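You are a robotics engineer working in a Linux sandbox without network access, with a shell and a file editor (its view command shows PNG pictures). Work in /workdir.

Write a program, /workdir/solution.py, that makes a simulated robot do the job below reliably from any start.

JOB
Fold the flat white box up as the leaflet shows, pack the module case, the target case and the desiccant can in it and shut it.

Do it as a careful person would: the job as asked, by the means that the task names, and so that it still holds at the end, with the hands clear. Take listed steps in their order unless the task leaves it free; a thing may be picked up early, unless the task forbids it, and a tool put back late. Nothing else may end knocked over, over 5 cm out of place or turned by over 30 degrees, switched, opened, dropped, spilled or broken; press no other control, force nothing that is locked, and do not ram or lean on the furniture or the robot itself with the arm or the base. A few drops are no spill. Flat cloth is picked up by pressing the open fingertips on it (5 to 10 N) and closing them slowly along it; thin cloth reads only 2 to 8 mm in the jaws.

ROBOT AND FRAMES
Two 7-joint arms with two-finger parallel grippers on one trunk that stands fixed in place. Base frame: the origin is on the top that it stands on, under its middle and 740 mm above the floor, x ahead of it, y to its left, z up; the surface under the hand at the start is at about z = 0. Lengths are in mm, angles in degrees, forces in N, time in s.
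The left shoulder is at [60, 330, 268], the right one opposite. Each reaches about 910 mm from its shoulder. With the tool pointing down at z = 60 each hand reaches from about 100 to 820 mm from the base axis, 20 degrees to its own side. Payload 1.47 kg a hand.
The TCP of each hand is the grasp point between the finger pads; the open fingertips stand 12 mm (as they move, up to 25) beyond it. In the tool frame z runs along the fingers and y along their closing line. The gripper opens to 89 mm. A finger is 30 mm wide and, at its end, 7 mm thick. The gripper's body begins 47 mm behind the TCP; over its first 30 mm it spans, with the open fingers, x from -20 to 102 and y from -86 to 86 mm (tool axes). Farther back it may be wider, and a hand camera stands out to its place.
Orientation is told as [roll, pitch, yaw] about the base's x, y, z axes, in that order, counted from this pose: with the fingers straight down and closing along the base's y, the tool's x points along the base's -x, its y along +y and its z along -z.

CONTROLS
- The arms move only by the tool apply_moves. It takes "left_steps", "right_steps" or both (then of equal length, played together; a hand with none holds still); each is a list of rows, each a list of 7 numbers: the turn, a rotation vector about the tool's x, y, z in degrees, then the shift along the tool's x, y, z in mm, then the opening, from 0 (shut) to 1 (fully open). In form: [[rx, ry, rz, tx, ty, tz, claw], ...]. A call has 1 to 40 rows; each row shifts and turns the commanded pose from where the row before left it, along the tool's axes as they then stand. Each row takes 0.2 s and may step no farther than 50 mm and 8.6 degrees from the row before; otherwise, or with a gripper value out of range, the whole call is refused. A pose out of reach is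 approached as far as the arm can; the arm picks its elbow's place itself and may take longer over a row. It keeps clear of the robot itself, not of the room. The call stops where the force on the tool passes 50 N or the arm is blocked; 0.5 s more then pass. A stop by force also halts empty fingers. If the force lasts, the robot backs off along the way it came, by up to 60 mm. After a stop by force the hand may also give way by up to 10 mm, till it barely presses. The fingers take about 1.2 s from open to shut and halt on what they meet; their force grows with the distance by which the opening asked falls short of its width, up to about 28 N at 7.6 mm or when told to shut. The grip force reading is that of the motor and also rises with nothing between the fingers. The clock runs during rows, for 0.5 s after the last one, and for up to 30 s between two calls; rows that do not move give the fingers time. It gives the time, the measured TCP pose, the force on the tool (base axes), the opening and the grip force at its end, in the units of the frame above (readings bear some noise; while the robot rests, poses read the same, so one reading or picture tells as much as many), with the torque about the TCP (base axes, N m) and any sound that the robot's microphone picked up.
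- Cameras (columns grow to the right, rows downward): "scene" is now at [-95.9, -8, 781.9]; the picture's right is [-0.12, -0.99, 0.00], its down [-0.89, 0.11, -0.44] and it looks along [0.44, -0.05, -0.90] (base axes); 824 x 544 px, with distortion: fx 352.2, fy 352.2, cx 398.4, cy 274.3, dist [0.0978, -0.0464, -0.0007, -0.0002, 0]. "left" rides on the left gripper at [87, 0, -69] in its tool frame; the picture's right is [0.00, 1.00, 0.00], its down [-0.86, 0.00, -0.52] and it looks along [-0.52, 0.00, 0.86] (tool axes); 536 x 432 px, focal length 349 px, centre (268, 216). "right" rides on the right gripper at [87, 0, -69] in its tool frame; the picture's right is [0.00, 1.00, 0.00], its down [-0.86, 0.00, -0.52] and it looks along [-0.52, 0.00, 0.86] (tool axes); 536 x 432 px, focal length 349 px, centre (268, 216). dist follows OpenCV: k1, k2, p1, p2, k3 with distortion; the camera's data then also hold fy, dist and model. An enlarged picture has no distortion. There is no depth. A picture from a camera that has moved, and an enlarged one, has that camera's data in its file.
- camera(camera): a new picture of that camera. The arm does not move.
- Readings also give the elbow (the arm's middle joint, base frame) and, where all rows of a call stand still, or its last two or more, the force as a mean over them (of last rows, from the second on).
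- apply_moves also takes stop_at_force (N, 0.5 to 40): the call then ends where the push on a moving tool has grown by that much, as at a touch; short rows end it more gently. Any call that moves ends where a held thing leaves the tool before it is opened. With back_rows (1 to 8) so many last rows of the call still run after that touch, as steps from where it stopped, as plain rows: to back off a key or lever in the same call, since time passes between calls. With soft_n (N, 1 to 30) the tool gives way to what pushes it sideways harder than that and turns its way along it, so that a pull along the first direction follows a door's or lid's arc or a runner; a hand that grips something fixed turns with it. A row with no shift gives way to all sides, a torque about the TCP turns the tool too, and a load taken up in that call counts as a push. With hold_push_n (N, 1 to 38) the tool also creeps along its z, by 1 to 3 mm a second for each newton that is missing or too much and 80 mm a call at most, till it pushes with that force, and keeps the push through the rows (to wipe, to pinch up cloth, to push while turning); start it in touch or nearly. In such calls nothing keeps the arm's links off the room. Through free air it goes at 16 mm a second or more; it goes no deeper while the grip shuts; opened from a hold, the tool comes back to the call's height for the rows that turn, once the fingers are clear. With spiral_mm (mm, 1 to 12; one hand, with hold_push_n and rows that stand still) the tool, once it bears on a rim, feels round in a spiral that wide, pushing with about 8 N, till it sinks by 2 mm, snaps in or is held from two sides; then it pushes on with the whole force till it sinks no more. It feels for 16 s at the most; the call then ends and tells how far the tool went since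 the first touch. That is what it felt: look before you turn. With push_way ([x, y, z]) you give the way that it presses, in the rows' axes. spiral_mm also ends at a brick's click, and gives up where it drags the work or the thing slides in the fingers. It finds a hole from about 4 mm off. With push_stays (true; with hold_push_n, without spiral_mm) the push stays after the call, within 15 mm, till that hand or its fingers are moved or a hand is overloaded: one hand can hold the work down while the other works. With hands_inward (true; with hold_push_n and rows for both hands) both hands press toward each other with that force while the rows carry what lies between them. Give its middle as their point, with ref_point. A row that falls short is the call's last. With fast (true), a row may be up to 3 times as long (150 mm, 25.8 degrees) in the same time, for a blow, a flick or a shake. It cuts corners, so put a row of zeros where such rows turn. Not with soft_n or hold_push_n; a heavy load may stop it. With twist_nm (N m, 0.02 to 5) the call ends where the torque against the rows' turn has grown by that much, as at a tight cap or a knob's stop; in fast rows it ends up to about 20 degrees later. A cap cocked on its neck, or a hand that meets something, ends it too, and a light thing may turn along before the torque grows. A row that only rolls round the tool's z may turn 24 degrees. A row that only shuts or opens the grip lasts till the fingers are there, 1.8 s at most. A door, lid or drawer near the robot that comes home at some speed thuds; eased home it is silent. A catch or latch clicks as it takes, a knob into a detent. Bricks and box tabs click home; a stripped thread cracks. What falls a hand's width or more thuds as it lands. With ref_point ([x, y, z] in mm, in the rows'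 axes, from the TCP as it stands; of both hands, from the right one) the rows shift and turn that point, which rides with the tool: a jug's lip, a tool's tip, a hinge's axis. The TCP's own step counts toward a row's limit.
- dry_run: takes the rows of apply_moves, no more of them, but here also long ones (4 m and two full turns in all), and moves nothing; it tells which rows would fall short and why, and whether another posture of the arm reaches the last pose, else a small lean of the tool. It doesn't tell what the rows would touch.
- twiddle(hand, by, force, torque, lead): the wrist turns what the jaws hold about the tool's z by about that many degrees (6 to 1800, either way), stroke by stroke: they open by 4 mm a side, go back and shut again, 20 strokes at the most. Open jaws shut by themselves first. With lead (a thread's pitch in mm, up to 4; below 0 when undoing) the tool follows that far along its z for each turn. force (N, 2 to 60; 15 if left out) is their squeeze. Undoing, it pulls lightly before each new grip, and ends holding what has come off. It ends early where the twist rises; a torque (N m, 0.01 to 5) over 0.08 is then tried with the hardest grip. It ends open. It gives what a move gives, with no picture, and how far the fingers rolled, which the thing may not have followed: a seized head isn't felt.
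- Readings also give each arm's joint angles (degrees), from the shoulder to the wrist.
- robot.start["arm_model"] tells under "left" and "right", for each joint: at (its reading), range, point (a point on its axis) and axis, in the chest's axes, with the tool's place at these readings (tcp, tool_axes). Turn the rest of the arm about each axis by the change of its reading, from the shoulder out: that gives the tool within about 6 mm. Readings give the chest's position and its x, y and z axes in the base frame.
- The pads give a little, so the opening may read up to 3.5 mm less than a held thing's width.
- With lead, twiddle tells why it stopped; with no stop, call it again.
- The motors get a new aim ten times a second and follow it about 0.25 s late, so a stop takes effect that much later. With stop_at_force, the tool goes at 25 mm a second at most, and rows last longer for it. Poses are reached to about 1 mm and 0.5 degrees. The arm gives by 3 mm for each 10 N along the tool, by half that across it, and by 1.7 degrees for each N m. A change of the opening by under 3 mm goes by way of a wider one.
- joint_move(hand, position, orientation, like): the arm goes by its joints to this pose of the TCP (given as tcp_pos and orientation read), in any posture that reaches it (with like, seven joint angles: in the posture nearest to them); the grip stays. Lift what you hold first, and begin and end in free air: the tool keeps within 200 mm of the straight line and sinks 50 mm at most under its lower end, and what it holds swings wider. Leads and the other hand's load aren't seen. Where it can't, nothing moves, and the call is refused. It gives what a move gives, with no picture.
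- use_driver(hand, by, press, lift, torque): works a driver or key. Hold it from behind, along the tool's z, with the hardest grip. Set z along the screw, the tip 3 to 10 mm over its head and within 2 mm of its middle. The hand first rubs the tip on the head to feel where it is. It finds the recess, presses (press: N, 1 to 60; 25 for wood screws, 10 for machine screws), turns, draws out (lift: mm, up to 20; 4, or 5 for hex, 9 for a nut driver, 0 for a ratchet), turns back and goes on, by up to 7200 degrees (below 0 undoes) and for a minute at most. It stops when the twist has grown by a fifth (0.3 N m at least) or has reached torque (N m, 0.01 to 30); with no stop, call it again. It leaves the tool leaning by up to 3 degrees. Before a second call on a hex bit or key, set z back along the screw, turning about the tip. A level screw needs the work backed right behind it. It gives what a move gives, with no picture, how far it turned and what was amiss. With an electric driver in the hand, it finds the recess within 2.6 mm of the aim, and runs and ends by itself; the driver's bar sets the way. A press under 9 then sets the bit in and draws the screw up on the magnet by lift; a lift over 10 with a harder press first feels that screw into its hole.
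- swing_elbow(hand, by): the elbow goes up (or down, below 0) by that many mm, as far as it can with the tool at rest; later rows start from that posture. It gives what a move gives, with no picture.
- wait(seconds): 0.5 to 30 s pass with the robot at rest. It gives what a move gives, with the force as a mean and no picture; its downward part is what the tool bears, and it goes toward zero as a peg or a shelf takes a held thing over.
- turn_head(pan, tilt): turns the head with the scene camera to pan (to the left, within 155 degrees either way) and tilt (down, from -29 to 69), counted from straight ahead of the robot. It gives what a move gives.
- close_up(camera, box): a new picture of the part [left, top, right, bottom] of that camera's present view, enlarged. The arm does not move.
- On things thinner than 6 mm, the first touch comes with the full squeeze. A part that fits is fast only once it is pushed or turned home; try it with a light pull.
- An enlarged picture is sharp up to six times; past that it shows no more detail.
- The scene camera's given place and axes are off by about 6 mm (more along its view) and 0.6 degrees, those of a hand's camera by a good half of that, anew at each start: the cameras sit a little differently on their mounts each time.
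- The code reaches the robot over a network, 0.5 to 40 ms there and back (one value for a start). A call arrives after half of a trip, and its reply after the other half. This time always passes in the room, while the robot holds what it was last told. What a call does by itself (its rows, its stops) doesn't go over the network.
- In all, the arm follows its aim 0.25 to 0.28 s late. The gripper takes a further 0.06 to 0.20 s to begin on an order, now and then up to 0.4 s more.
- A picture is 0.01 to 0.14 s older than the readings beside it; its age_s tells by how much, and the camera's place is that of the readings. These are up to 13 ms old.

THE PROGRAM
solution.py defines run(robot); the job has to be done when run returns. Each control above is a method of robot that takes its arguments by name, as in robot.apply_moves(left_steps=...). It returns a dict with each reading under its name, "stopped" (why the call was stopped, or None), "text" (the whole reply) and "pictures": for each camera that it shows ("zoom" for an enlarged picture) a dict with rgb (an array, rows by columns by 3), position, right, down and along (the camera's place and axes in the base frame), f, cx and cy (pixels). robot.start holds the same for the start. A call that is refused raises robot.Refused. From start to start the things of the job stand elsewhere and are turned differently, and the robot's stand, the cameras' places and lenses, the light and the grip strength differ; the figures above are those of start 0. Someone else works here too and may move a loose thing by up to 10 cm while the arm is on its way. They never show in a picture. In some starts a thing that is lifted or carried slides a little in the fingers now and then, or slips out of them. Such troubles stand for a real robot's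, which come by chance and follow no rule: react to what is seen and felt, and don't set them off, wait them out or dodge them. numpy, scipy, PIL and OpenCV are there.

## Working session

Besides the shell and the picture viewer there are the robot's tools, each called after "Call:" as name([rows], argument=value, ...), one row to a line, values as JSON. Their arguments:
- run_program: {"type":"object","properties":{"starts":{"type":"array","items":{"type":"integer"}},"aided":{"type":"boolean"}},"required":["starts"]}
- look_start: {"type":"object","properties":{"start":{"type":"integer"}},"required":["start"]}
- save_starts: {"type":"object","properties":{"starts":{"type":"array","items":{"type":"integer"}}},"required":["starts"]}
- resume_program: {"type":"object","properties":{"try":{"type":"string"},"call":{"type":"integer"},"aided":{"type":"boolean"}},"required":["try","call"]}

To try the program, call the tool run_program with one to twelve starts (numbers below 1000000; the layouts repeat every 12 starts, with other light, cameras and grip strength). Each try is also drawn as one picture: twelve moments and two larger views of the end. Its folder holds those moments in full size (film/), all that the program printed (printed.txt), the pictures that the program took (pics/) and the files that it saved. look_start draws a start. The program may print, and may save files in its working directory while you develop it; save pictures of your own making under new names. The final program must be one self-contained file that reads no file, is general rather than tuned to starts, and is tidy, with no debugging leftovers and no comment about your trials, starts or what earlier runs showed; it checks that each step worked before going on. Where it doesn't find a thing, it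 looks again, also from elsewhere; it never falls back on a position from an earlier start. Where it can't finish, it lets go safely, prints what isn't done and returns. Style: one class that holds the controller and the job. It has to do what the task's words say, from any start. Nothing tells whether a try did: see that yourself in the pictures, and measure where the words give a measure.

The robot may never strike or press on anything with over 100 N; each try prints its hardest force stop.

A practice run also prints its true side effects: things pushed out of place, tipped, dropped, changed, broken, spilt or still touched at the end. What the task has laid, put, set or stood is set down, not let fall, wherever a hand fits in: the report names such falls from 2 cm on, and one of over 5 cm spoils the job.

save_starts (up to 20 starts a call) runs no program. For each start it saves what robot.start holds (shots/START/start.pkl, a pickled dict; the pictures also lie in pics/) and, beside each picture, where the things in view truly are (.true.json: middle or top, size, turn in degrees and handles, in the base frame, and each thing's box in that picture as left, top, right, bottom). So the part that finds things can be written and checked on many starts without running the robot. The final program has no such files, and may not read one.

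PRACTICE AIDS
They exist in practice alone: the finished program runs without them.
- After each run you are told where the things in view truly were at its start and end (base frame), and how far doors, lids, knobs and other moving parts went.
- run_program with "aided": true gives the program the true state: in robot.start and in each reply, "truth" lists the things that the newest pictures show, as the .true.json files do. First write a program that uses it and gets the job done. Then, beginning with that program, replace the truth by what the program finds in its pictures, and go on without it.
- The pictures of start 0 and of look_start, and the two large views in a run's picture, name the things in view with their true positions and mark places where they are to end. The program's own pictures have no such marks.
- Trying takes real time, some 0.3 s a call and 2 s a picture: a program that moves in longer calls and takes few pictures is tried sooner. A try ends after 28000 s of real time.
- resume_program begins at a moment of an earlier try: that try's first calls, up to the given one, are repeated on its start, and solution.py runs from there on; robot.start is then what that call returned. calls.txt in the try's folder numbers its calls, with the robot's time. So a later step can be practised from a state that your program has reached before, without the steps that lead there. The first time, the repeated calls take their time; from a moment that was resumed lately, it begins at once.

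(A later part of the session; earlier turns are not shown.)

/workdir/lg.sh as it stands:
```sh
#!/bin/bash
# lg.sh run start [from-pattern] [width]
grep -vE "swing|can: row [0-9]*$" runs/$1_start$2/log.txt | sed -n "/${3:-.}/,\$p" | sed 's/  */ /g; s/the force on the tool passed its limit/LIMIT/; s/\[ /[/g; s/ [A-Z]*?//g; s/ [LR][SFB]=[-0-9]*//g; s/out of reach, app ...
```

Call:
run_program(starts=[24,25,26,31,32,34], aided=true)

```text
start 24: the program ran to its end; ended at 660 s after 446 calls; force stops 0; side effects: none; picture: runs/055_start24/film.png
truly, at the start (base frame, mm): flat white box middle [139.0, 170.0, 2.0], turned -176.0 degrees; module case middle [517.0, -288.0, 10.0], turned -38.0 degrees; flat white box inside top [140.0, 168.0, 3.0], turned -176.0 degrees; target case middle [329.0, -383.0, 11.0], turned -169.0 degrees; desiccant can middle [308.0, -312.0, 14.0], turned -43.0 degrees; leaflet middle [448.0, 248.0, 133.0], turned -84.0 degrees; hex key middle [499.0, -152.0, 1.0], turned -78.0 degrees; flat white box left back ear middle [252.0, 77.0, 2.0], turned to 0.0 degrees (shut 90.0, open 0.0); hex key middle [259.0, -212.0, 2.0], turned -104.0 degrees; flat white box left side middle [245.0, 177.0, 2.0], turned to 0.0 degrees (shut 90.0, open 0.0); flat white box left lid wing middle [249.0, -23.0, 2.0], turned to 0.0 degrees (shut 90.0, open 0.0); flat white box left front ear middle [238.0, 279.0, 2.0], turned to 0.0 degrees (shut 90.0, open 0.0); flat white box back wall middle [146.0, 69.0, 2.0], turned to -0.0 degrees (shut 90.0, open 0.0); flat white box lid middle [153.0, -27.0, 2.0], turned to 0.0 degrees (shut 90.0, open 0.0); flat white box lid flap middle [159.0, -118.0, 2.0], turned to 0.0 degrees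 (shut 90.0, open 0.0); flat white box front wall middle [133.0, 271.0, 2.0], turned to -0.0 degrees (shut 90.0, open 0.0)
truly, at the end (base frame, mm): flat white box middle [230.0, 16.0, 2.0], turned 0.0 degrees; module case middle [517.0, -288.0, 10.0], turned -38.0 degrees; flat white box inside top [230.0, 18.0, 3.0], turned 0.0 degrees; target case middle [329.0, -383.0, 11.0], turned -169.0 degrees; desiccant can middle [308.0, -312.0, 14.0], turned -43.0 degrees; leaflet middle [448.0, 248.0, 133.0], turned -84.0 degrees; hex key middle [261.0, -209.0, 2.0], turned -106.0 degrees; flat white box lid flap middle [229.0, 305.0, 2.0], turned to 0.0 degrees (shut 90.0, open 0.0); flat white box right lid wing middle [326.0, 216.0, 2.0], turned to 0.0 degrees (shut 90.0, open 0.0); flat white box inner wall middle [231.0, -131.0, 2.0], turned to 0.0 degrees (shut 90.0, open 0.0); flat white box right front ear middle [298.0, -64.0, 26.0], turned to 84.4 degrees (shut 90.0, open 0.0); flat white box wall top middle [231.0, -108.0, 2.0], turned to -0.0 degrees (shut 90.0, open 0.0); flat white box lid middle [230.0, 213.0, 2.0], turned to -0.3 degrees (shut 90.0, open 0.0); flat white box front wall middle [231.0, -85.0, 2.0], turned to 0.0 degrees (shut 90.0, open 0.0); hex key middle [499.0, -152.0, 1.0], turned -78.0 degrees; flat white box left front ear middle [163.0, -64.0, 26.0], turned to 85.7 degrees (shut 90.0, open 0.0)
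truly, parts that move: flat white box left back ear turns from 90 (shut) to 0 (open) degrees: 0 at the start, -2.8 to 147.1 on the way, 85.4 at the end; flat white box left side turns from 90 (shut) to 0 (open) degrees: 0 at the start, 0 to 135.6 on the way, 77.8 at the end; flat white box left lid wing turns from 90 (shut) to 0 (open) degrees: 0 at the start, 0 to 0 on the way, 0 at the end; flat white box left front ear turns from 90 (shut) to 0 (open) degrees: 0 at the start, -2.8 to 147.1 on the way, 85.7 at the end; flat white box back wall turns from 90 (shut) to 0 (open) degrees: -0 at the start, -2.6 to 0.3 on the way, 0.2 at the end; flat white box lid turns from 90 (shut) to 0 (open) degrees: 0 at the start, -1.6 to 0.1 on the way, -0.3 at the end; flat white box lid flap turns from 90 (shut) to 0 (open) degrees: 0 at the start, 0 to 0 on the way, 0 at the end; flat white box front wall turns from 90 (shut) to 0 (open) degrees: -0 at the start, -0 to 1.1 on the way, 0 at the end
Stopped because a panel would not come up. Not done: raising the front wall, locking the front wall, raising the lid, folding the wings and the flap, packing, shutting the box.

start 25: the program ran to its end; ended at 859 s after 547 calls; force stops 2, the hardest at 56 N; side effects: none; picture: runs/055_start25/film.png
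truly, at the start (base frame, mm): flat white box middle [175.0, -138.0, 2.0], turned 37.0 degrees; module case middle [255.0, -563.0, 10.0], turned 169.0 degrees; flat white box inside top [174.0, -137.0, 3.0], turned 37.0 degrees; target case middle [280.0, -410.0, 11.0], turned -169.0 degrees; desiccant can middle [579.0, -316.0, 14.0], turned 58.0 degrees; leaflet middle [503.0, -39.0, 133.0], turned -87.0 degrees; flat white box right front ear middle [321.0, -156.0, 2.0], turned to 0.0 degrees (shut 90.0, open 0.0); flat white box right side middle [260.0, -74.0, 2.0], turned to 0.0 degrees (shut 90.0, open 0.0); test socket middle [100.0, -979.0, 6.0], turned -95.0 degrees; flat white box right back ear middle [199.0, 6.0, 2.0], turned to 0.0 degrees (shut 90.0, open 0.0); test socket middle [182.0, -979.0, 6.0], turned -84.0 degrees; flat white box front wall middle [236.0, -219.0, 2.0], turned to -0.0 degrees (shut 90.0, open 0.0); flat white box wall top middle [250.0, -237.0, 2.0], turned to 0.0 degrees (shut 90.0, open 0.0); flat white box inner wall middle [263.0, -255.0, 2.0], turned to 0.0 degrees (shut 90.0, open 0.0); hex key middle [499.0, -352.0, 1.0], turned -78.0 degrees
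truly, at the end (base frame, mm): flat white box middle [250.0, -58.0, 2.0], turned 5.0 degrees; module case middle [255.0, -563.0, 10.0], turned 169.0 degrees; flat white box inside top [250.0, -57.0, 3.0], turned 5.0 degrees; target case middle [280.0, -410.0, 11.0], turned -169.0 degrees; desiccant can middle [579.0, -316.0, 14.0], turned 58.0 degrees; flat white box wall top middle [256.0, -137.0, 41.0], turned to 83.8 degrees (shut 90.0, open 0.0); flat white box lid flap middle [230.0, 181.0, 135.0], turned to 0.9 degrees (shut 90.0, open 0.0); flat white box front wall middle [257.0, -140.0, 21.0], turned to 89.2 degrees (shut 90.0, open 0.0); flat white box inner wall middle [256.0, -133.0, 22.0], turned to 95.1 degrees (shut 90.0, open 0.0); flat white box right side middle [337.0, -51.0, 21.0], turned to 88.4 degrees (shut 90.0, open 0.0); flat white box right lid wing middle [327.0, 113.0, 87.0], turned to 52.7 degrees (shut 90.0, open 0.0); hex key middle [352.0, -381.0, 2.0], turned -115.0 degrees; flat white box lid middle [236.0, 111.0, 76.0], turned to -0.4 degrees (shut 90.0, open 0.0); leaflet middle [503.0, -39.0, 133.0], turned -87.0 degrees; flat white box left side middle [163.0, -66.0, 21.0], turned to 88.5 degrees (shut 90.0, open 0.0); flat white box right back ear middle [308.0, 27.0, 21.0], turned to 83.5 degrees (shut 90.0, open 0.0)
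truly, parts that move: flat white box right front ear turns from 90 (shut) to 0 (open) degrees: 0 at the start, -1.6 to 142.9 on the way, 89.5 at the end; flat white box right side turns from 90 (shut) to 0 (open) degrees: 0 at the start, -0.1 to 135.1 on the way, 88.4 at the end; flat white box right back ear turns from 90 (shut) to 0 (open) degrees: 0 at the start, -1.6 to 138.4 on the way, 83.5 at the end; flat white box front wall turns from 90 (shut) to 0 (open) degrees: -0 at the start, -0.2 to 90.6 on the way, 89.2 at the end; flat white box wall top turns from 90 (shut) to 0 (open) degrees: 0 at the start, 0 to 125.7 on the way, 83.8 at the end; flat white box inner wall turns from 90 (shut) to 0 (open) degrees: 0 at the start, -3.7 to 109.1 on the way, 95.1 at the end; flat white box left front ear turns from 90 (shut) to 0 (open) degrees: 0 at the start, -5.5 to 149.1 on the way, 89.5 at the end; flat white box back wall turns from 90 (shut) to 0 (open) degrees: -0 at the start, -2.1 to 90.6 on the way, 40.5 at the end
Stopped because the wing is not between the fingers. Not done: folding the wings and the flap, packing, shutting the box.

start 26: the program ran to its end; ended at 632 s after 425 calls; force stops 0; side effects: none; picture: runs/055_start26/film.png
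truly, at the start (base frame, mm): flat white box middle [176.0, 149.0, 2.0], turned -161.0 degrees; module case middle [510.0, -83.0, 10.0], turned 142.0 degrees; flat white box inside top [177.0, 148.0, 3.0], turned -161.0 degrees; target case middle [387.0, -248.0, 11.0], turned 95.0 degrees; desiccant can middle [256.0, -283.0, 14.0], turned 160.0 degrees; leaflet middle [491.0, 256.0, 133.0], turned -95.0 degrees; flat white box left back ear middle [309.0, 89.0, 2.0], turned to 0.0 degrees (shut 90.0, open 0.0); flat white box left side middle [276.0, 184.0, 2.0], turned to 0.0 degrees (shut 90.0, open 0.0); flat white box left lid wing middle [333.0, -8.0, 2.0], turned to 0.0 degrees (shut 90.0, open 0.0); hex key middle [291.0, -230.0, 2.0], turned -135.0 degrees; hex key middle [499.0, -152.0, 1.0], turned -78.0 degrees; flat white box left front ear middle [243.0, 281.0, 2.0], turned to 0.0 degrees (shut 90.0, open 0.0); flat white box lid flap middle [271.0, -124.0, 2.0], turned to 0.0 degrees (shut 90.0, open 0.0); flat white box back wall middle [209.0, 54.0, 2.0], turned to -0.0 degrees (shut 90.0, open 0.0); flat white box lid middle [241.0, -37.0, 2.0], turned to 0.0 degrees (shut 90.0, open 0.0); flat white box front wall middle [143.0, 245.0, 2.0], turned to -0.0 degrees (shut 90.0, open 0.0)
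truly, at the end (base frame, mm): flat white box middle [245.0, 16.0, 2.0], turned 0.0 degrees; module case middle [510.0, -83.0, 10.0], turned 142.0 degrees; flat white box inside top [245.0, 17.0, 3.0], turned 0.0 degrees; target case middle [387.0, -248.0, 11.0], turned 95.0 degrees; desiccant can middle [256.0, -283.0, 14.0], turned 160.0 degrees; hex key middle [291.0, -230.0, 2.0], turned -135.0 degrees; flat white box lid flap middle [246.0, 305.0, 2.0], turned to 0.0 degrees (shut 90.0, open 0.0); leaflet middle [491.0, 256.0, 133.0], turned -95.0 degrees; flat white box inner wall middle [245.0, -131.0, 3.0], turned to -0.1 degrees (shut 90.0, open 0.0); flat white box right lid wing middle [343.0, 215.0, 2.0], turned to 0.3 degrees (shut 90.0, open 0.0); flat white box right front ear middle [311.0, -65.0, 25.0], turned to 85.2 degrees (shut 90.0, open 0.0); flat white box wall top middle [245.0, -108.0, 2.0], turned to 0.1 degrees (shut 90.0, open 0.0); flat white box lid middle [246.0, 213.0, 2.0], turned to -0.2 degrees (shut 90.0, open 0.0); flat white box front wall middle [245.0, -86.0, 2.0], turned to 1.0 degrees (shut 90.0, open 0.0); hex key middle [499.0, -152.0, 1.0], turned -78.0 degrees; flat white box left front ear middle [178.0, -64.0, 25.0], turned to 85.8 degrees (shut 90.0, open 0.0)
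truly, parts that move: flat white box left back ear turns from 90 (shut) to 0 (open) degrees: 0 at the start, -7.5 to 163.8 on the way, 95.9 at the end; flat white box left side turns from 90 (shut) to 0 (open) degrees: 0 at the start, 0 to 137.8 on the way, 78.5 at the end; flat white box left lid wing turns from 90 (shut) to 0 (open) degrees: 0 at the start, 0 to 0.1 on the way, 0.1 at the end; flat white box left front ear turns from 90 (shut) to 0 (open) degrees: 0 at the start, -7.5 to 147.7 on the way, 85.8 at the end; flat white box lid flap turns from 90 (shut) to 0 (open) degrees: 0 at the start, 0 to 0 on the way, 0 at the end; flat white box back wall turns from 90 (shut) to 0 (open) degrees: -0 at the start, -1.5 to 0.4 on the way, 0.1 at the end; flat white box lid turns from 90 (shut) to 0 (open) degrees: 0 at the start, -0.7 to 0.1 on the way, -0.2 at the end; flat white box front wall turns from 90 (shut) to 0 (open) degrees: -0 at the start, -0 to 6 on the way, 1 at the end
Stopped because the inner wall did not bend. Not done: raising the front wall, locking the front wall, raising the lid, folding the wings and the flap, packing, shutting the box.

start 31: the program ran to its end; ended at 265 s after 187 calls; force stops 7, the hardest at 59 N; side effects: none; picture: runs/055_start31/film.png
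truly, at the start (base frame, mm): flat white box middle [215.0, 29.0, 2.0], turned 167.0 degrees; module case middle [398.0, -433.0, 10.0], turned 74.0 degrees; flat white box inside top [214.0, 27.0, 3.0], turned 167.0 degrees; target case middle [289.0, -375.0, 11.0], turned -14.0 degrees; desiccant can middle [332.0, -224.0, 14.0], turned -134.0 degrees; leaflet middle [504.0, -22.0, 133.0], turned -93.0 degrees; flat white box left side middle [318.0, 6.0, 2.0], turned to 0.0 degrees (shut 90.0, open 0.0); flat white box left back ear middle [296.0, -92.0, 2.0], turned to 0.0 degrees (shut 90.0, open 0.0); hex key middle [259.0, -412.0, 2.0], turned -104.0 degrees; hex key middle [499.0, -352.0, 1.0], turned -78.0 degrees; flat white box left front ear middle [340.0, 106.0, 2.0], turned to 0.0 degrees (shut 90.0, open 0.0); flat white box left lid wing middle [266.0, -187.0, 2.0], turned to 0.0 degrees (shut 90.0, open 0.0); flat white box back wall middle [193.0, -70.0, 2.0], turned to -0.0 degrees (shut 90.0, open 0.0); flat white box front wall middle [237.0, 128.0, 2.0], turned to -0.0 degrees (shut 90.0, open 0.0); flat white box lid middle [172.0, -164.0, 2.0], turned to 0.0 degrees (shut 90.0, open 0.0); flat white box wall top middle [242.0, 150.0, 2.0], turned to 0.0 degrees (shut 90.0, open 0.0)
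truly, at the end (base frame, mm): flat white box middle [195.0, 29.0, 2.0], turned 170.0 degrees; module case middle [398.0, -433.0, 10.0], turned 74.0 degrees; flat white box inside top [195.0, 27.0, 3.0], turned 170.0 degrees; target case middle [289.0, -375.0, 11.0], turned -14.0 degrees; desiccant can middle [332.0, -224.0, 14.0], turned -134.0 degrees; flat white box left lid wing middle [254.0, -185.0, 2.0], turned to 0.0 degrees (shut 90.0, open 0.0); flat white box left back ear middle [266.0, -86.0, 21.0], turned to -1.3 degrees (shut 90.0, open 0.0); flat white box lid middle [159.0, -165.0, 2.0], turned to 0.0 degrees (shut 90.0, open 0.0); flat white box lid flap middle [143.0, -255.0, 2.0], turned to -0.0 degrees (shut 90.0, open 0.0); flat white box inner wall middle [221.0, 173.0, 2.0], turned to -0.0 degrees (shut 90.0, open 0.0); flat white box left front ear middle [302.0, 113.0, 21.0], turned to -1.2 degrees (shut 90.0, open 0.0); flat white box back wall middle [177.0, -71.0, 2.0], turned to -0.0 degrees (shut 90.0, open 0.0); flat white box wall top middle [217.0, 151.0, 2.0], turned to -0.0 degrees (shut 90.0, open 0.0); hex key middle [259.0, -412.0, 2.0], turned -104.0 degrees; leaflet middle [504.0, -22.0, 133.0], turned -93.0 degrees; flat white box left side middle [283.0, 13.0, 21.0], turned to 80.5 degrees (shut 90.0, open 0.0)
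truly, parts that move: flat white box left side turns from 90 (shut) to 0 (open) degrees: 0 at the start, 0 to 135.9 on the way, 80.5 at the end; flat white box left back ear turns from 90 (shut) to 0 (open) degrees: 0 at the start, -2.8 to 0.1 on the way, -1.3 at the end; flat white box left front ear turns from 90 (shut) to 0 (open) degrees: 0 at the start, -2.8 to 0 on the way, -1.2 at the end; flat white box left lid wing turns from 90 (shut) to 0 (open) degrees: 0 at the start, 0 to 0 on the way, 0 at the end; flat white box back wall turns from 90 (shut) to 0 (open) degrees: -0 at the start, -0 to 0.2 on the way, -0 at the end; flat white box front wall turns from 90 (shut) to 0 (open) degrees: -0 at the start, -0 to 0.1 on the way, 0 at the end; flat white box lid turns from 90 (shut) to 0 (open) degrees: 0 at the start, -0.1 to 0 on the way, 0 at the end; flat white box wall top turns from 90 (shut) to 0 (open) degrees: 0 at the start, 0 to 0 on the way, -0 at the end
Stopped because the left hand was held up: stopped in row 3 (left hand): the force on the tool passed its limit at 55 N (the readings are from after the stop); the commanded pose is now the measured one. Not done: folding the sides up, folding the ears in, raising the front wall, locking the front wall, raising the lid, folding the wings and the flap, packing, shutting the box.

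start 32: the program ran to its end; ended at 1360 s after 897 calls; force stops 2, the hardest at 54 N; side effects: none; picture: runs/055_start32/film.png
truly, at the start (base frame, mm): flat white box middle [164.0, 176.0, 2.0], turned 174.0 degrees; module case middle [374.0, -217.0, 10.0], turned -60.0 degrees; flat white box inside top [163.0, 174.0, 3.0], turned 174.0 degrees; target case middle [432.0, -399.0, 11.0], turned 115.0 degrees; desiccant can middle [530.0, -240.0, 15.0], turned 120.0 degrees; leaflet middle [498.0, 138.0, 133.0], turned -86.0 degrees; flat white box left side middle [269.0, 165.0, 2.0], turned to 0.0 degrees (shut 90.0, open 0.0); flat white box left back ear middle [259.0, 65.0, 2.0], turned to 0.0 degrees (shut 90.0, open 0.0); hex key middle [494.0, -199.0, 1.0], turned -47.0 degrees; flat white box left front ear middle [280.0, 267.0, 2.0], turned to 0.0 degrees (shut 90.0, open 0.0); hex key middle [259.0, -262.0, 2.0], turned -104.0 degrees; flat white box left lid wing middle [239.0, -33.0, 2.0], turned to 0.0 degrees (shut 90.0, open 0.0); flat white box back wall middle [153.0, 75.0, 2.0], turned to -0.0 degrees (shut 90.0, open 0.0); flat white box front wall middle [174.0, 276.0, 2.0], turned to -0.0 degrees (shut 90.0, open 0.0); flat white box lid middle [143.0, -21.0, 2.0], turned to 0.0 degrees (shut 90.0, open 0.0); flat white box wall top middle [176.0, 299.0, 2.0], turned to 0.0 degrees (shut 90.0, open 0.0)
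truly, at the end (base frame, mm): flat white box middle [253.0, 0.0, 2.0], turned 0.0 degrees; flat white box inside top [253.0, 1.0, 3.0], turned 0.0 degrees; target case middle [294.0, -18.0, 14.0], turned -90.0 degrees; desiccant can middle [290.0, 42.0, 17.0], turned -136.0 degrees; hex key middle [259.0, -262.0, 2.0], turned -104.0 degrees; flat white box wall top middle [254.0, -79.0, 41.0], turned to 87.1 degrees (shut 90.0, open 0.0); flat white box front wall middle [254.0, -82.0, 21.0], turned to 89.2 degrees (shut 90.0, open 0.0); flat white box inner wall middle [254.0, -75.0, 22.0], turned to 91.8 degrees (shut 90.0, open 0.0); flat white box lid flap middle [254.0, -71.0, 26.0], turned to 86.1 degrees (shut 90.0, open 0.0); hex key middle [494.0, -199.0, 1.0], turned -47.0 degrees; flat white box right side middle [340.0, 0.0, 21.0], turned to 88.9 degrees (shut 90.0, open 0.0); flat white box right lid wing middle [332.0, 4.0, 26.0], turned to 102.3 degrees (shut 90.0, open 0.0); leaflet middle [498.0, 138.0, 133.0], turned -86.0 degrees; flat white box lid middle [253.0, 7.0, 41.0], turned to 93.1 degrees (shut 90.0, open 0.0); flat white box right back ear middle [318.0, 78.0, 21.0], turned to 89.3 degrees (shut 90.0, open 0.0); flat white box back wall middle [253.0, 82.0, 21.0], turned to 86.8 degrees (shut 90.0, open 0.0)
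truly, parts that move: flat white box left side turns from 90 (shut) to 0 (open) degrees: 0 at the start, 0 to 136 on the way, 88.9 at the end; flat white box left back ear turns from 90 (shut) to 0 (open) degrees: 0 at the start, -3.5 to 157.7 on the way, 89.4 at the end; flat white box left front ear turns from 90 (shut) to 0 (open) degrees: 0 at the start, -3.6 to 148.4 on the way, 89.5 at the end; flat white box left lid wing turns from 90 (shut) to 0 (open) degrees: 0 at the start, 0 to 172 on the way, 100.2 at the end; flat white box back wall turns from 90 (shut) to 0 (open) degrees: -0 at the start, -2.6 to 90.7 on the way, 86.8 at the end; flat white box front wall turns from 90 (shut) to 0 (open) degrees: -0 at the start, -0.1 to 93.4 on the way, 89.2 at the end; flat white box lid turns from 90 (shut) to 0 (open) degrees: 0 at the start, -2.1 to 93.1 on the way, 93.1 at the end; flat white box wall top turns from 90 (shut) to 0 (open) degrees: 0 at the start, 0 to 124 on the way, 87.1 at the end
The box is folded, packed and shut.

start 34: the program ran to its end; ended at 744 s after 500 calls; force stops 0; side effects: none; picture: runs/055_start34/film.png
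truly, at the start (base frame, mm): flat white box middle [214.0, 250.0, 2.0], turned 180.0 degrees; module case middle [420.0, -355.0, 10.0], turned -120.0 degrees; flat white box inside top [214.0, 249.0, 3.0], turned 180.0 degrees; desiccant can middle [362.0, 78.0, 14.0], turned 161.0 degrees; leaflet middle [505.0, 130.0, 133.0], turned -93.0 degrees; flat white box left side middle [320.0, 250.0, 2.0], turned to 0.0 degrees (shut 90.0, open 0.0); flat white box left back ear middle [319.0, 149.0, 2.0], turned to 0.0 degrees (shut 90.0, open 0.0); flat white box left front ear middle [321.0, 352.0, 2.0], turned to 0.0 degrees (shut 90.0, open 0.0); hex key middle [499.0, -152.0, 1.0], turned -78.0 degrees; flat white box left lid wing middle [309.0, 50.0, 2.0], turned to 0.0 degrees (shut 90.0, open 0.0); flat white box back wall middle [213.0, 149.0, 2.0], turned to -0.0 degrees (shut 90.0, open 0.0); flat white box lid flap middle [212.0, -38.0, 2.0], turned to 0.0 degrees (shut 90.0, open 0.0); flat white box front wall middle [215.0, 352.0, 2.0], turned to -0.0 degrees (shut 90.0, open 0.0); flat white box lid middle [213.0, 53.0, 2.0], turned to 0.0 degrees (shut 90.0, open 0.0); flat white box wall top middle [215.0, 375.0, 2.0], turned to 0.0 degrees (shut 90.0, open 0.0); flat white box inner wall middle [215.0, 397.0, 2.0], turned to 0.0 degrees (shut 90.0, open 0.0)
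truly, at the end (base frame, mm): flat white box middle [246.0, 12.0, 2.0], turned 0.0 degrees; module case middle [420.0, -355.0, 10.0], turned -120.0 degrees; flat white box inside top [246.0, 14.0, 3.0], turned 0.0 degrees; target case middle [321.0, -234.0, 11.0], turned 52.0 degrees; desiccant can middle [398.0, -212.0, 14.0], turned 127.0 degrees; hex key middle [261.0, -207.0, 2.0], turned -104.0 degrees; flat white box lid flap middle [245.0, 301.0, 2.0], turned to 0.0 degrees (shut 90.0, open 0.0); flat white box inner wall middle [246.0, -134.0, 2.0], turned to 0.0 degrees (shut 90.0, open 0.0); flat white box right lid wing middle [342.0, 212.0, 2.0], turned to -0.0 degrees (shut 90.0, open 0.0); flat white box right front ear middle [313.0, -69.0, 25.0], turned to 82.3 degrees (shut 90.0, open 0.0); flat white box wall top middle [246.0, -112.0, 2.0], turned to -0.0 degrees (shut 90.0, open 0.0); flat white box lid middle [246.0, 210.0, 2.0], turned to -0.2 degrees (shut 90.0, open 0.0); flat white box front wall middle [246.0, -89.0, 2.0], turned to 0.0 degrees (shut 90.0, open 0.0); hex key middle [499.0, -152.0, 1.0], turned -78.0 degrees; flat white box left front ear middle [179.0, -67.0, 25.0], turned to 87.6 degrees (shut 90.0, open 0.0); flat white box left lid wing middle [149.0, 212.0, 2.0], turned to 0.0 degrees (shut 90.0, open 0.0)
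truly, parts that move: flat white box left side turns from 90 (shut) to 0 (open) degrees: 0 at the start, -0.1 to 136.7 on the way, 78.2 at the end; flat white box left back ear turns from 90 (shut) to 0 (open) degrees: 0 at the start, -5 to 146.1 on the way, 85 at the end; flat white box left front ear turns from 90 (shut) to 0 (open) degrees: 0 at the start, -5 to 150.6 on the way, 87.6 at the end; flat white box left lid wing turns from 90 (shut) to 0 (open) degrees: 0 at the start, 0 to 0 on the way, 0 at the end; flat white box back wall turns from 90 (shut) to 0 (open) degrees: -0 at the start, -2.5 to 0.5 on the way, 0.2 at the end; flat white box lid flap turns from 90 (shut) to 0 (open) degrees: 0 at the start, 0 to 0 on the way, 0 at the end; flat white box front wall turns from 90 (shut) to 0 (open) degrees: -0 at the start, -0 to 0.8 on the way, 0 at the end; flat white box lid turns from 90 (shut) to 0 (open) degrees: 0 at the start, -1.5 to 0.1 on the way, -0.2 at the end
Stopped because a panel would not come up. Not done: raising the front wall, locking the front wall, raising the lid, folding the wings and the flap, packing, shutting the box.
```

```bash
cd /workdir; ./lg.sh 055 34 "crease_roll" 140 | head -28; echo; ./lg.sh 055 24 "crease_roll" 140 | head -12; echo; ./lg.sh 055 26 "crease_roll" 150 | head -22
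```

```text
[338 529s] STEP crease_roll () | [245, 13, 2] 0.0 0
[343 536s] pin l at[10.5 25.6 2.8] F[-1.6 2.5 27.4] w0.2 | [245, 13, 1] 0.0 0
[348 542s] edge r at[11.9 -170.8 2.7] F[0.6 -2. 2.1] w0.0 | [245, 13, 1] 0.0 0
[349 544s] edge r at[11.8 -167.9 2.7] F[-0.4 -2.4 3. ] w0.0 | [245, 13, 1] 0.0 0
[350 545s] edge r at[11.6 -164.4 2.8] F[0.2 -0. 0.9] w0.0 | [245, 13, 1] 0.0 0
[351 547s] edge r at[11.4 -160.7 3. ] F[-0.8 0.1 0.9] w0.0 | [245, 13, 1] 0.0 0
[352 548s] edge r at[11.7 -158.7 2.7] F[-0.6 -1.2 2.4] w0.0 | [245, 13, 1] 0.0 0
[353 549s] squeeze -11.0 -0.2 -0.5 l at[10.6 25.4 2.8] F[-1. 3.4 26.8] w0.2 r at[12.1 -158.6 3.9] F[0.1 0.5 0.5] w0.0 | [245, 13, 1] 0.0 0
[354 551s] rest | [245, 13, 1] 0.0 0
[357 555s] edge r at[11.8 -171.2 2.6] F[-0.1 -1.8 3.7] w0.0 | [245, 13, 1] 0.0 0
[358 556s] edge r at[11.6 -168.5 2.5] F[0.1 -0.6 3.7] w0.0 | [245, 13, 1] 0.0 0
[359 558s] edge r at[11.5 -164.7 3. ] F[-0. -0.3 0. ] w0.0 | [245, 13, 1] 0.0 0
[360 559s] edge r at[12.2 -162.1 2.8] F[-0.3 0.1 -0.1] w0.0 | [245, 13, 1] 0.0 0
[361 561s] edge r at[12.1 -159. 2.8] F[-0.3 -1.8 2.3] w0.0 | [245, 13, 1] 0.0 0
[362 562s] squeeze -11.0 0.2 -0.6 l at[10.6 25.4 2.8] F[-1.5 1.9 26.3] w0.2 r at[11.9 -159. 3.6] F[-0.7 0.6 0. ] w0.0 | [245, 13, 1] 0.0 0
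[363 564s] rest | [245, 13, 1] 0.0 0
[366 568s] edge r at[11.1 -171.1 2.6] F[0.8 -1.3 2.5] w0.0 | [245, 13, 1] 0.0 0
[367 569s] edge r at[11. -168. 2.7] F[0.1 -2.2 2.4] w0.0 | [245, 13, 1] 0.0 0
[368 570s] edge r at[11. -165.2 2.9] F[-0.4 -1.6 2.2] w0.0 | [245, 13, 1] 0.0 0
[369 572s] edge r at[11.2 -161.3 2.9] F[-0.2 0.2 0.5] w0.0 | [245, 13, 1] 0.0 0
[370 573s] edge r at[10.6 -158.5 2.8] F[0.8 1.2 0.6] w0.0 | [245, 13, 1] 0.0 0
[371 575s] squeeze -11.0 -0.5 -0.5 l at[10.7 25.3 2.8] F[-1.1 1.3 28.3] w0.2 r at[10.5 -158.3 4.3] F[0. 0.5 -0.3] w0.0 | [245, 13, 1] 0.0 0
[372 576s] rest | [245, 13, 1] 0.0 0
[372 576s] TROUBLE a panel would not come up l at[10.7 25.3 2.8] F[-0.7 1.9 27.6] w0.2 r at[11.7 -177.6 37.1] F[-0.5 0.7 0.7] w0.0 | [245, 1
[385 593s] located [244.3 13.6 0.2] 1.00 | [245, 13, 2] 0.0 0
[400 611s] pin l at[10.1 24.9 2.8] F[-2.6 2.4 26.5] w0.1 | [245, 13, 1] 0.0 0
[408 620s] edge r at[10.3 -171.8 2.7] F[-0.8 -1.3 3.4] w0.0 | [245, 13, 1] 0.0 0
[409 621s] edge r at[10.8 -168.7 2.9] F[0.4 -0.6 1.6] w0.0 | [245, 13, 1] 0.0 0

[293 462s] STEP crease_roll () | [229, 17, 2] 0.0 0
[298 468s] pin l at[24.7 26.4 2.8] F[-1.4 4.4 28.5] w0.1 | [229, 17, 1] 0.0 0
[303 475s] edge r at[24.9 -172.2 2.1] F[-0.7 -2.6 1.6] w0.0 | [229, 17, 1] 0.0 0
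[304 476s] edge r at[25.4 -167.8 2.9] F[-0.2 -1.3 2.5] w0.0 | [229, 17, 1] 0.0 0
[305 478s] edge r at[25.2 -164.6 2.8] F[-1.6 -1. 3.6] w0.0 | [229, 17, 1] 0.0 0
[306 479s] edge r at[25.3 -161.6 2.9] F[0.4 -2.1 2.3] w0.0 | [229, 17, 1] 0.0 0
[307 480s] edge r at[25.4 -158.8 2.9] F[-0.4 -2. 1.9] w0.0 | [229, 17, 1] 0.0 0
[308 482s] squeeze -11.0 0.1 -0.1 l at[24.7 26.2 2.8] F[-2.4 3.1 27.8] w0.1 r at[25.4 -158.9 3.9] F[-0.1 0.1 -0.1] w0.0 | [229, 17, 1] 0.0 0
[309 483s] rest | [229, 17, 1] 0.0 0
[312 487s] edge r at[24.8 -172.3 1.8] F[1.3 -4.2 0.7] w0.0 | [230, 17, 1] 0.0 0
[313 489s] squeeze 1.0 1.3 4.4 l at[25. 26.4 3. ] F[-2. 3.3 26.9] w0.1 r at[24.3 -172.1 3.5] F[2.4 -4.4 0.2] w0.0 | [230, 17, 1] 0.0 0
[314 490s] squeeze -1.4 -0.3 -0.2 l at[25. 26.4 3. ] F[-1.4 3.6 28.4] w0.1 r at[24.3 -168.1 3.7] F[0.4 0.2 -0.2] w0.0 | [230, 17, 1] 0.0 0

[296 466s] STEP crease_roll () | [237, 3, 2] 5.0 0
[301 473s] pin l at[17.6 26.5 3. ] F[-1.5 4.9 28.2] w0.0 | [238, 3, 1] 5.0 0
[306 479s] edge r at[19.2 -172.4 0. ] F[2.7 -5.8 1.8] w0.0 | [238, 3, 1] 5.0 0
[307 481s] squeeze 1.0 1.6 7.4 l at[17.7 26.4 3. ] F[-1.1 3. 29.3] w0.0 r at[19.2 -172.4 1.2] F[2.1 -7.4 0.7] w0.0 | [238, 3, 1] 5.0 0
[308 482s] squeeze -0.1 2.1 9.0 l at[17.7 26.4 3. ] F[-1.8 3.1 28.9] w0.0 r at[18.6 -171.8 0.5] F[3.7 -9. 0.8] w0.0 | [238, 3, 1] 5.0 0
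[309 483s] squeeze -0.9 2.6 11.3 l at[17.7 26.5 3. ] F[-1.2 2.7 29.2] w0.0 r at[18.5 -171.5 0.7] F[3.7 -11.3 -0.6] w0.0 | [238, 3, 1] 5.0 0
[310 486s] lifted r at[18.4 -166.6 23.9] F[3. -11.3 2.9] w0.0 | FW=6 WT=11 IW=10 [237, 3, 1] 5.0 0
[311 488s] on r at[18.8 -140.2 39.2] F[0.2 0.5 -0.2] w0.0 | [237, 3, 1] 5.0 0
[312 490s] rest | [238, 3, 1] 5.0 0
[315 495s] low r at[19. -157. 16.7] F[0.1 0.1 0.5] w0.0 | [238, 3, 1] 5.0 0
[316 497s] low r at[19.1 -139.6 7. ] F[-1. 0.6 0.7] w0.0 | [238, 3, 1] 5.0 0
[317 498s] low r at[18.4 -131.7 7.5] F[-1. 0.1 0. ] w0.0 | [238, 3, 1] 5.0 0
[318 499s] low r at[18.6 -126. 8.7] F[-0.7 -0.3 0.2] w0.0 | [238, 3, 1] 5.0 0
[319 500s] low r at[17.8 -117.9 10.7] F[0.2 0.2 0.3] w0.0 | [238, 3, 1] 5.0 0
[319 500s] TROUBLE the inner wall did not bend l at[17.8 26.3 3. ] F[-1.9 3.3 28.4] w0.0 r at[17.8 -117.9 10.7] F[0.2 0.2 0.3] w0.0 | [238, 3, 1] 5.0 
[332 518s] located [236.9 4.1 5.1] 1.00 | [238, 3, 2] 5.0 0
[336 521s] located [236.4 4.3 5.1] 1.00 | [238, 3, 2] 5.0 0
[345 531s] pinched the side r at[89.2 39.3 12.7] F[-0.2 -0.8 0.9] w2.8 | [237, 3, 2] 5.0 0
[347 534s] carried r at[88.8 39.7 30.4] F[0.6 -0.9 -0.8] w2.8 | [245, 16, 11] 0.0 5
[355 543s] located [244.3 17.3 -0.2] 1.00 | [245, 16, 2] 0.0 0
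[370 560s] pin l at[10.9 24.9 2.9] F[-0.7 2.2 27.1] w0.1 | [245, 16, 1] 0.0 0
[376 568s] low r at[17.7 -156.9 16.6] F[0.5 0.3 0.4] w0.0 | [245, 16, 1] 0.0 0
```

```bash
cd /workdir && ./lg.sh 055 31 "fold_sides" 160 | head -50; ./lg.sh 055 25 "bend_wing" 160 | head -30
```

```text
[52 60s] STEP fold_sides () | [215, 29, 2] 167.0 0
[52 60s] stance 30 side -1 lifter right [90. 90. 0. 0. 84.6 37.5] | [215, 29, 2] 167.0 0
[69 84s] pin l at[62.9 1.2 2.6] F[5.4 -0.4 17.3] w0.3 | [215, 29, 2] 167.0 0
 <75> stopped in row 2 (left hand): LIMIT at 57 N 
 <79> stopped in row 3 (left hand): LIMIT at 52 N 
[79 97s] TROUBLE the left hand was held up: stopped in row 3 (left hand): the force on the tool passed its l at[60.4 2.5 2.8] F[2.1 -2.1 5.7] w0.3 r at[-138. 0.
[93 118s] located [215. 27.4 167.4] 0.90 | [215, 28, 2] 167.0 0
[93 118s] stance 30 side -1 lifter right [90. 90. 0. 0. 84.6 37.7] | [215, 28, 2] 167.0 0
[108 139s] pin l at[62.8 0.2 2.5] F[7. -1.2 23.5] w0.0 | [215, 28, 2] 167.0 0
 <113> stopped in row 6 (left hand): LIMIT at 54 N 
 <118> stopped in row 3 (left hand): LIMIT at 52 N 
[118 154s] TROUBLE the left hand was held up: stopped in row 3 (left hand): the force on the tool passed its l at[61.7 0.7 2.9] F[1.3 -1.6 5.3] w0.0 r at[-139.7
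[132 175s] located [215.8 26.5 167.3] 0.89 | [216, 28, 2] 167.0 0
[132 175s] stance 30 side -1 lifter right [90. 90. 0. 0. 82.6 38.1] | [216, 28, 2] 167.0 0
[147 196s] pin l at[63.2 0.9 2.5] F[6.9 -3. 22.7] w0.3 | [216, 28, 2] 167.0 0
 <150> stopped in row 5 (left hand): LIMIT at 58 N 
[155 207s] pin l at[61.9 1.5 2.5] F[9.8 -3. 24.9] w0.3 | [216, 27, 2] 167.0 0
[162 216s] edge r at[-133.4 0.1 0. ] F[-1.9 0.3 2.4] w0.0 | [217, 27, 2] 167.0 0
[163 217s] edge r at[-132.4 0.1 -0.1] F[-3.8 -0. 2.3] w0.0 | [217, 27, 2] 167.0 0
[164 219s] squeeze -2.0 2.5 4.5 l at[61.5 1.9 2.5] F[8.9 -4. 28.7] w0.3 r at[-132.3 0.1 0.7] F[-4.5 -0.6 -0.3] w0.0 | [217, 27, 2] 167.0 0
[165 220s] squeeze -8.0 7.4 11.8 l at[61.5 2. 2.5] F[8.5 -2.4 27.8] w0.3 r at[-131.2 0. 1.8] F[-11.8 1. -0.6] w0.0 | [217, 27, 2] 167.0 0
[166 221s] squeeze -12.5 11.1 18.0 l at[61.5 2. 2.5] F[8.3 -3.6 28.2] w0.3 r at[-130.4 0.4 2.6] F[-18. 0.7 0.3] w0.0 | [217, 27, 2] 167.0 0
[167 224s] lifted r at[-120.4 0. 25.9] F[-13.9 2.1 5.7] w0.0 | [216, 27, 1] 167.0 0
[168 227s] on r at[-88.7 -0.2 39.1] F[-2.5 3. 11.1] w0.0 | [216, 27, 1] 167.0 0
[169 229s] rest | [216, 27, 2] 167.0 0
[171 236s] bent r at[-77.4 -0.4 17.6] F[-6.3 0.7 4.2] w0.0 | [217, 27, 2] 167.0 0
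 <172> stopped (left hand): LIMIT at 59 N 
 <177> stopped in row 3 (left hand): LIMIT at 55 N 
[177 250s] TROUBLE the left hand was held up: stopped in row 3 (left hand): the force on the tool passed its l at[59.4 3.1 2.8] F[1.5 -0.5 6.5] w0.3 r at[-77.7 
END 187
[425 659s] STEP bend_wing (1,) | FW=89 WT=84 IW=95 BW=24 [255, -66, 2] 0.0 0
[429 663s] located [257.2 -66.6 -0.4] 0.88 | FW=89 WT=84 IW=95 BW=22 [255, -66, 2] 0.0 0
[440 674s] pin r at[-0.7 -37.8 2.4] F[-2.5 -5.4 35.9] w0.0 | FW=89 WT=84 IW=95 BW=24 [255, -66, 1] 0.0 0
[449 701s] fetched l at[45.6 61.7 205.5] F[0.2 0.2 -0.1] w49.5 | FW=89 WT=84 IW=95 BW=84 LID=6 [255, -66, 1] 0.0 0
[452 709s] pinched the wing l at[105.4 86.9 158.4] F[0.2 -0.8 0.2] w2.8 | FW=89 WT=84 IW=95 BW=84 LID=6 [255, -66, 2] -1.0 0
[453 715s] twist l at[77.4 64. 158.3] F[-3.9 -0.8 0.2] w3.0 | FW=89 WT=84 IW=95 BW=82 LID=8 RW=99 [256, -66, 1] -1.0 0
 <456> stopped in row 1 (right hand): LIMIT at 51 N 
[460 730s] pin r at[-1.7 -39. 3.1] F[0.1 1.4 6.8] w0.0 | FW=89 WT=84 IW=95 BW=78 LID=5 RW=60 [256, -66, 2] -1.0 0
[460 730s] TROUBLE the box could not be held down l at[92.7 65.3 158. ] F[1.1 0.7 -0.7] w25.3 r at[-1.7 -39. 3.1] F[0.1 1.4 6.8] w0.0 | FW=89 WT=84 IW=95 BW=78 
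 <461> stopped in row 1 (right hand): LIMIT at 56 N 
[473 747s] located [258.8 -66.3 -0.8] 0.96 | FW=89 WT=84 IW=95 BW=40 RW=56 [256, -66, 2] -1.0 0
[476 749s] located [258.7 -66. -0.9] 0.96 | FW=89 WT=84 IW=95 BW=40 RW=56 [256, -66, 2] -1.0 0
[487 760s] pin r at[-2.7 -37. 2.6] F[-0.5 -4.1 27.2] w0.0 | FW=89 WT=84 IW=95 BW=40 [257, -65, 1] -1.0 0
[496 779s] fetched l at[45. 61.3 208.4] F[0.4 1.6 -0.2] w49.5 | FW=89 WT=84 IW=95 BW=84 LID=6 RW=56 [257, -65, 1] -1.0 0
[499 790s] pinched the wing l at[105.2 86.9 159.6] F[2.6 -1.8 -0.6] w9.2 | FW=89 WT=84 IW=95 BW=79 LID=6 RW=45 [254, -63, 2] 1.0 0
[499 790s] TROUBLE the wing is not between the fingers l at[105.2 86.9 159.6] F[2.6 -1.8 -0.6] w9.2 r at[-4. -35. 2.6] F[-3.2 2. 25.2] w0.0 | FW=89 WT=84 IW=95 
[512 807s] located [256.5 -63.8 1.3] 0.85 | FW=89 WT=84 IW=95 BW=41 RW=56 [254, -63, 2] 1.0 0
[515 809s] located [256. -63.6 1.2] 0.88 | FW=89 WT=84 IW=95 BW=41 RW=56 [254, -63, 2] 1.0 0
[526 820s] pin r at[-5.3 -31.8 2.8] F[-1.4 -1.6 19.5] w0.1 | FW=89 WT=84 IW=95 BW=41 [254, -63, 2] 1.0 0
[535 840s] fetched l at[43.4 62.2 207.1] F[0.6 0.7 0.4] w49.8 | FW=89 WT=84 IW=95 BW=84 LID=7 RW=56 [255, -63, 1] 1.0 0
[538 845s] pinched the wing l at[106.2 86.9 157.7] F[6.2 1.1 0.1] w6.2 | FW=89 WT=84 IW=95 BW=82 LID=7 RW=30 [250, -58, 2] 5.0 0
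[538 845s] TROUBLE the wing is not between the fingers l at[106.2 86.9 157.7] F[6.2 1.1 0.1] w6.2 r at[-6.5 -27.9 2.9] F[-8.2 6.1 22.3] w0.1 | FW=89 WT=84 IW=95
END 547
```

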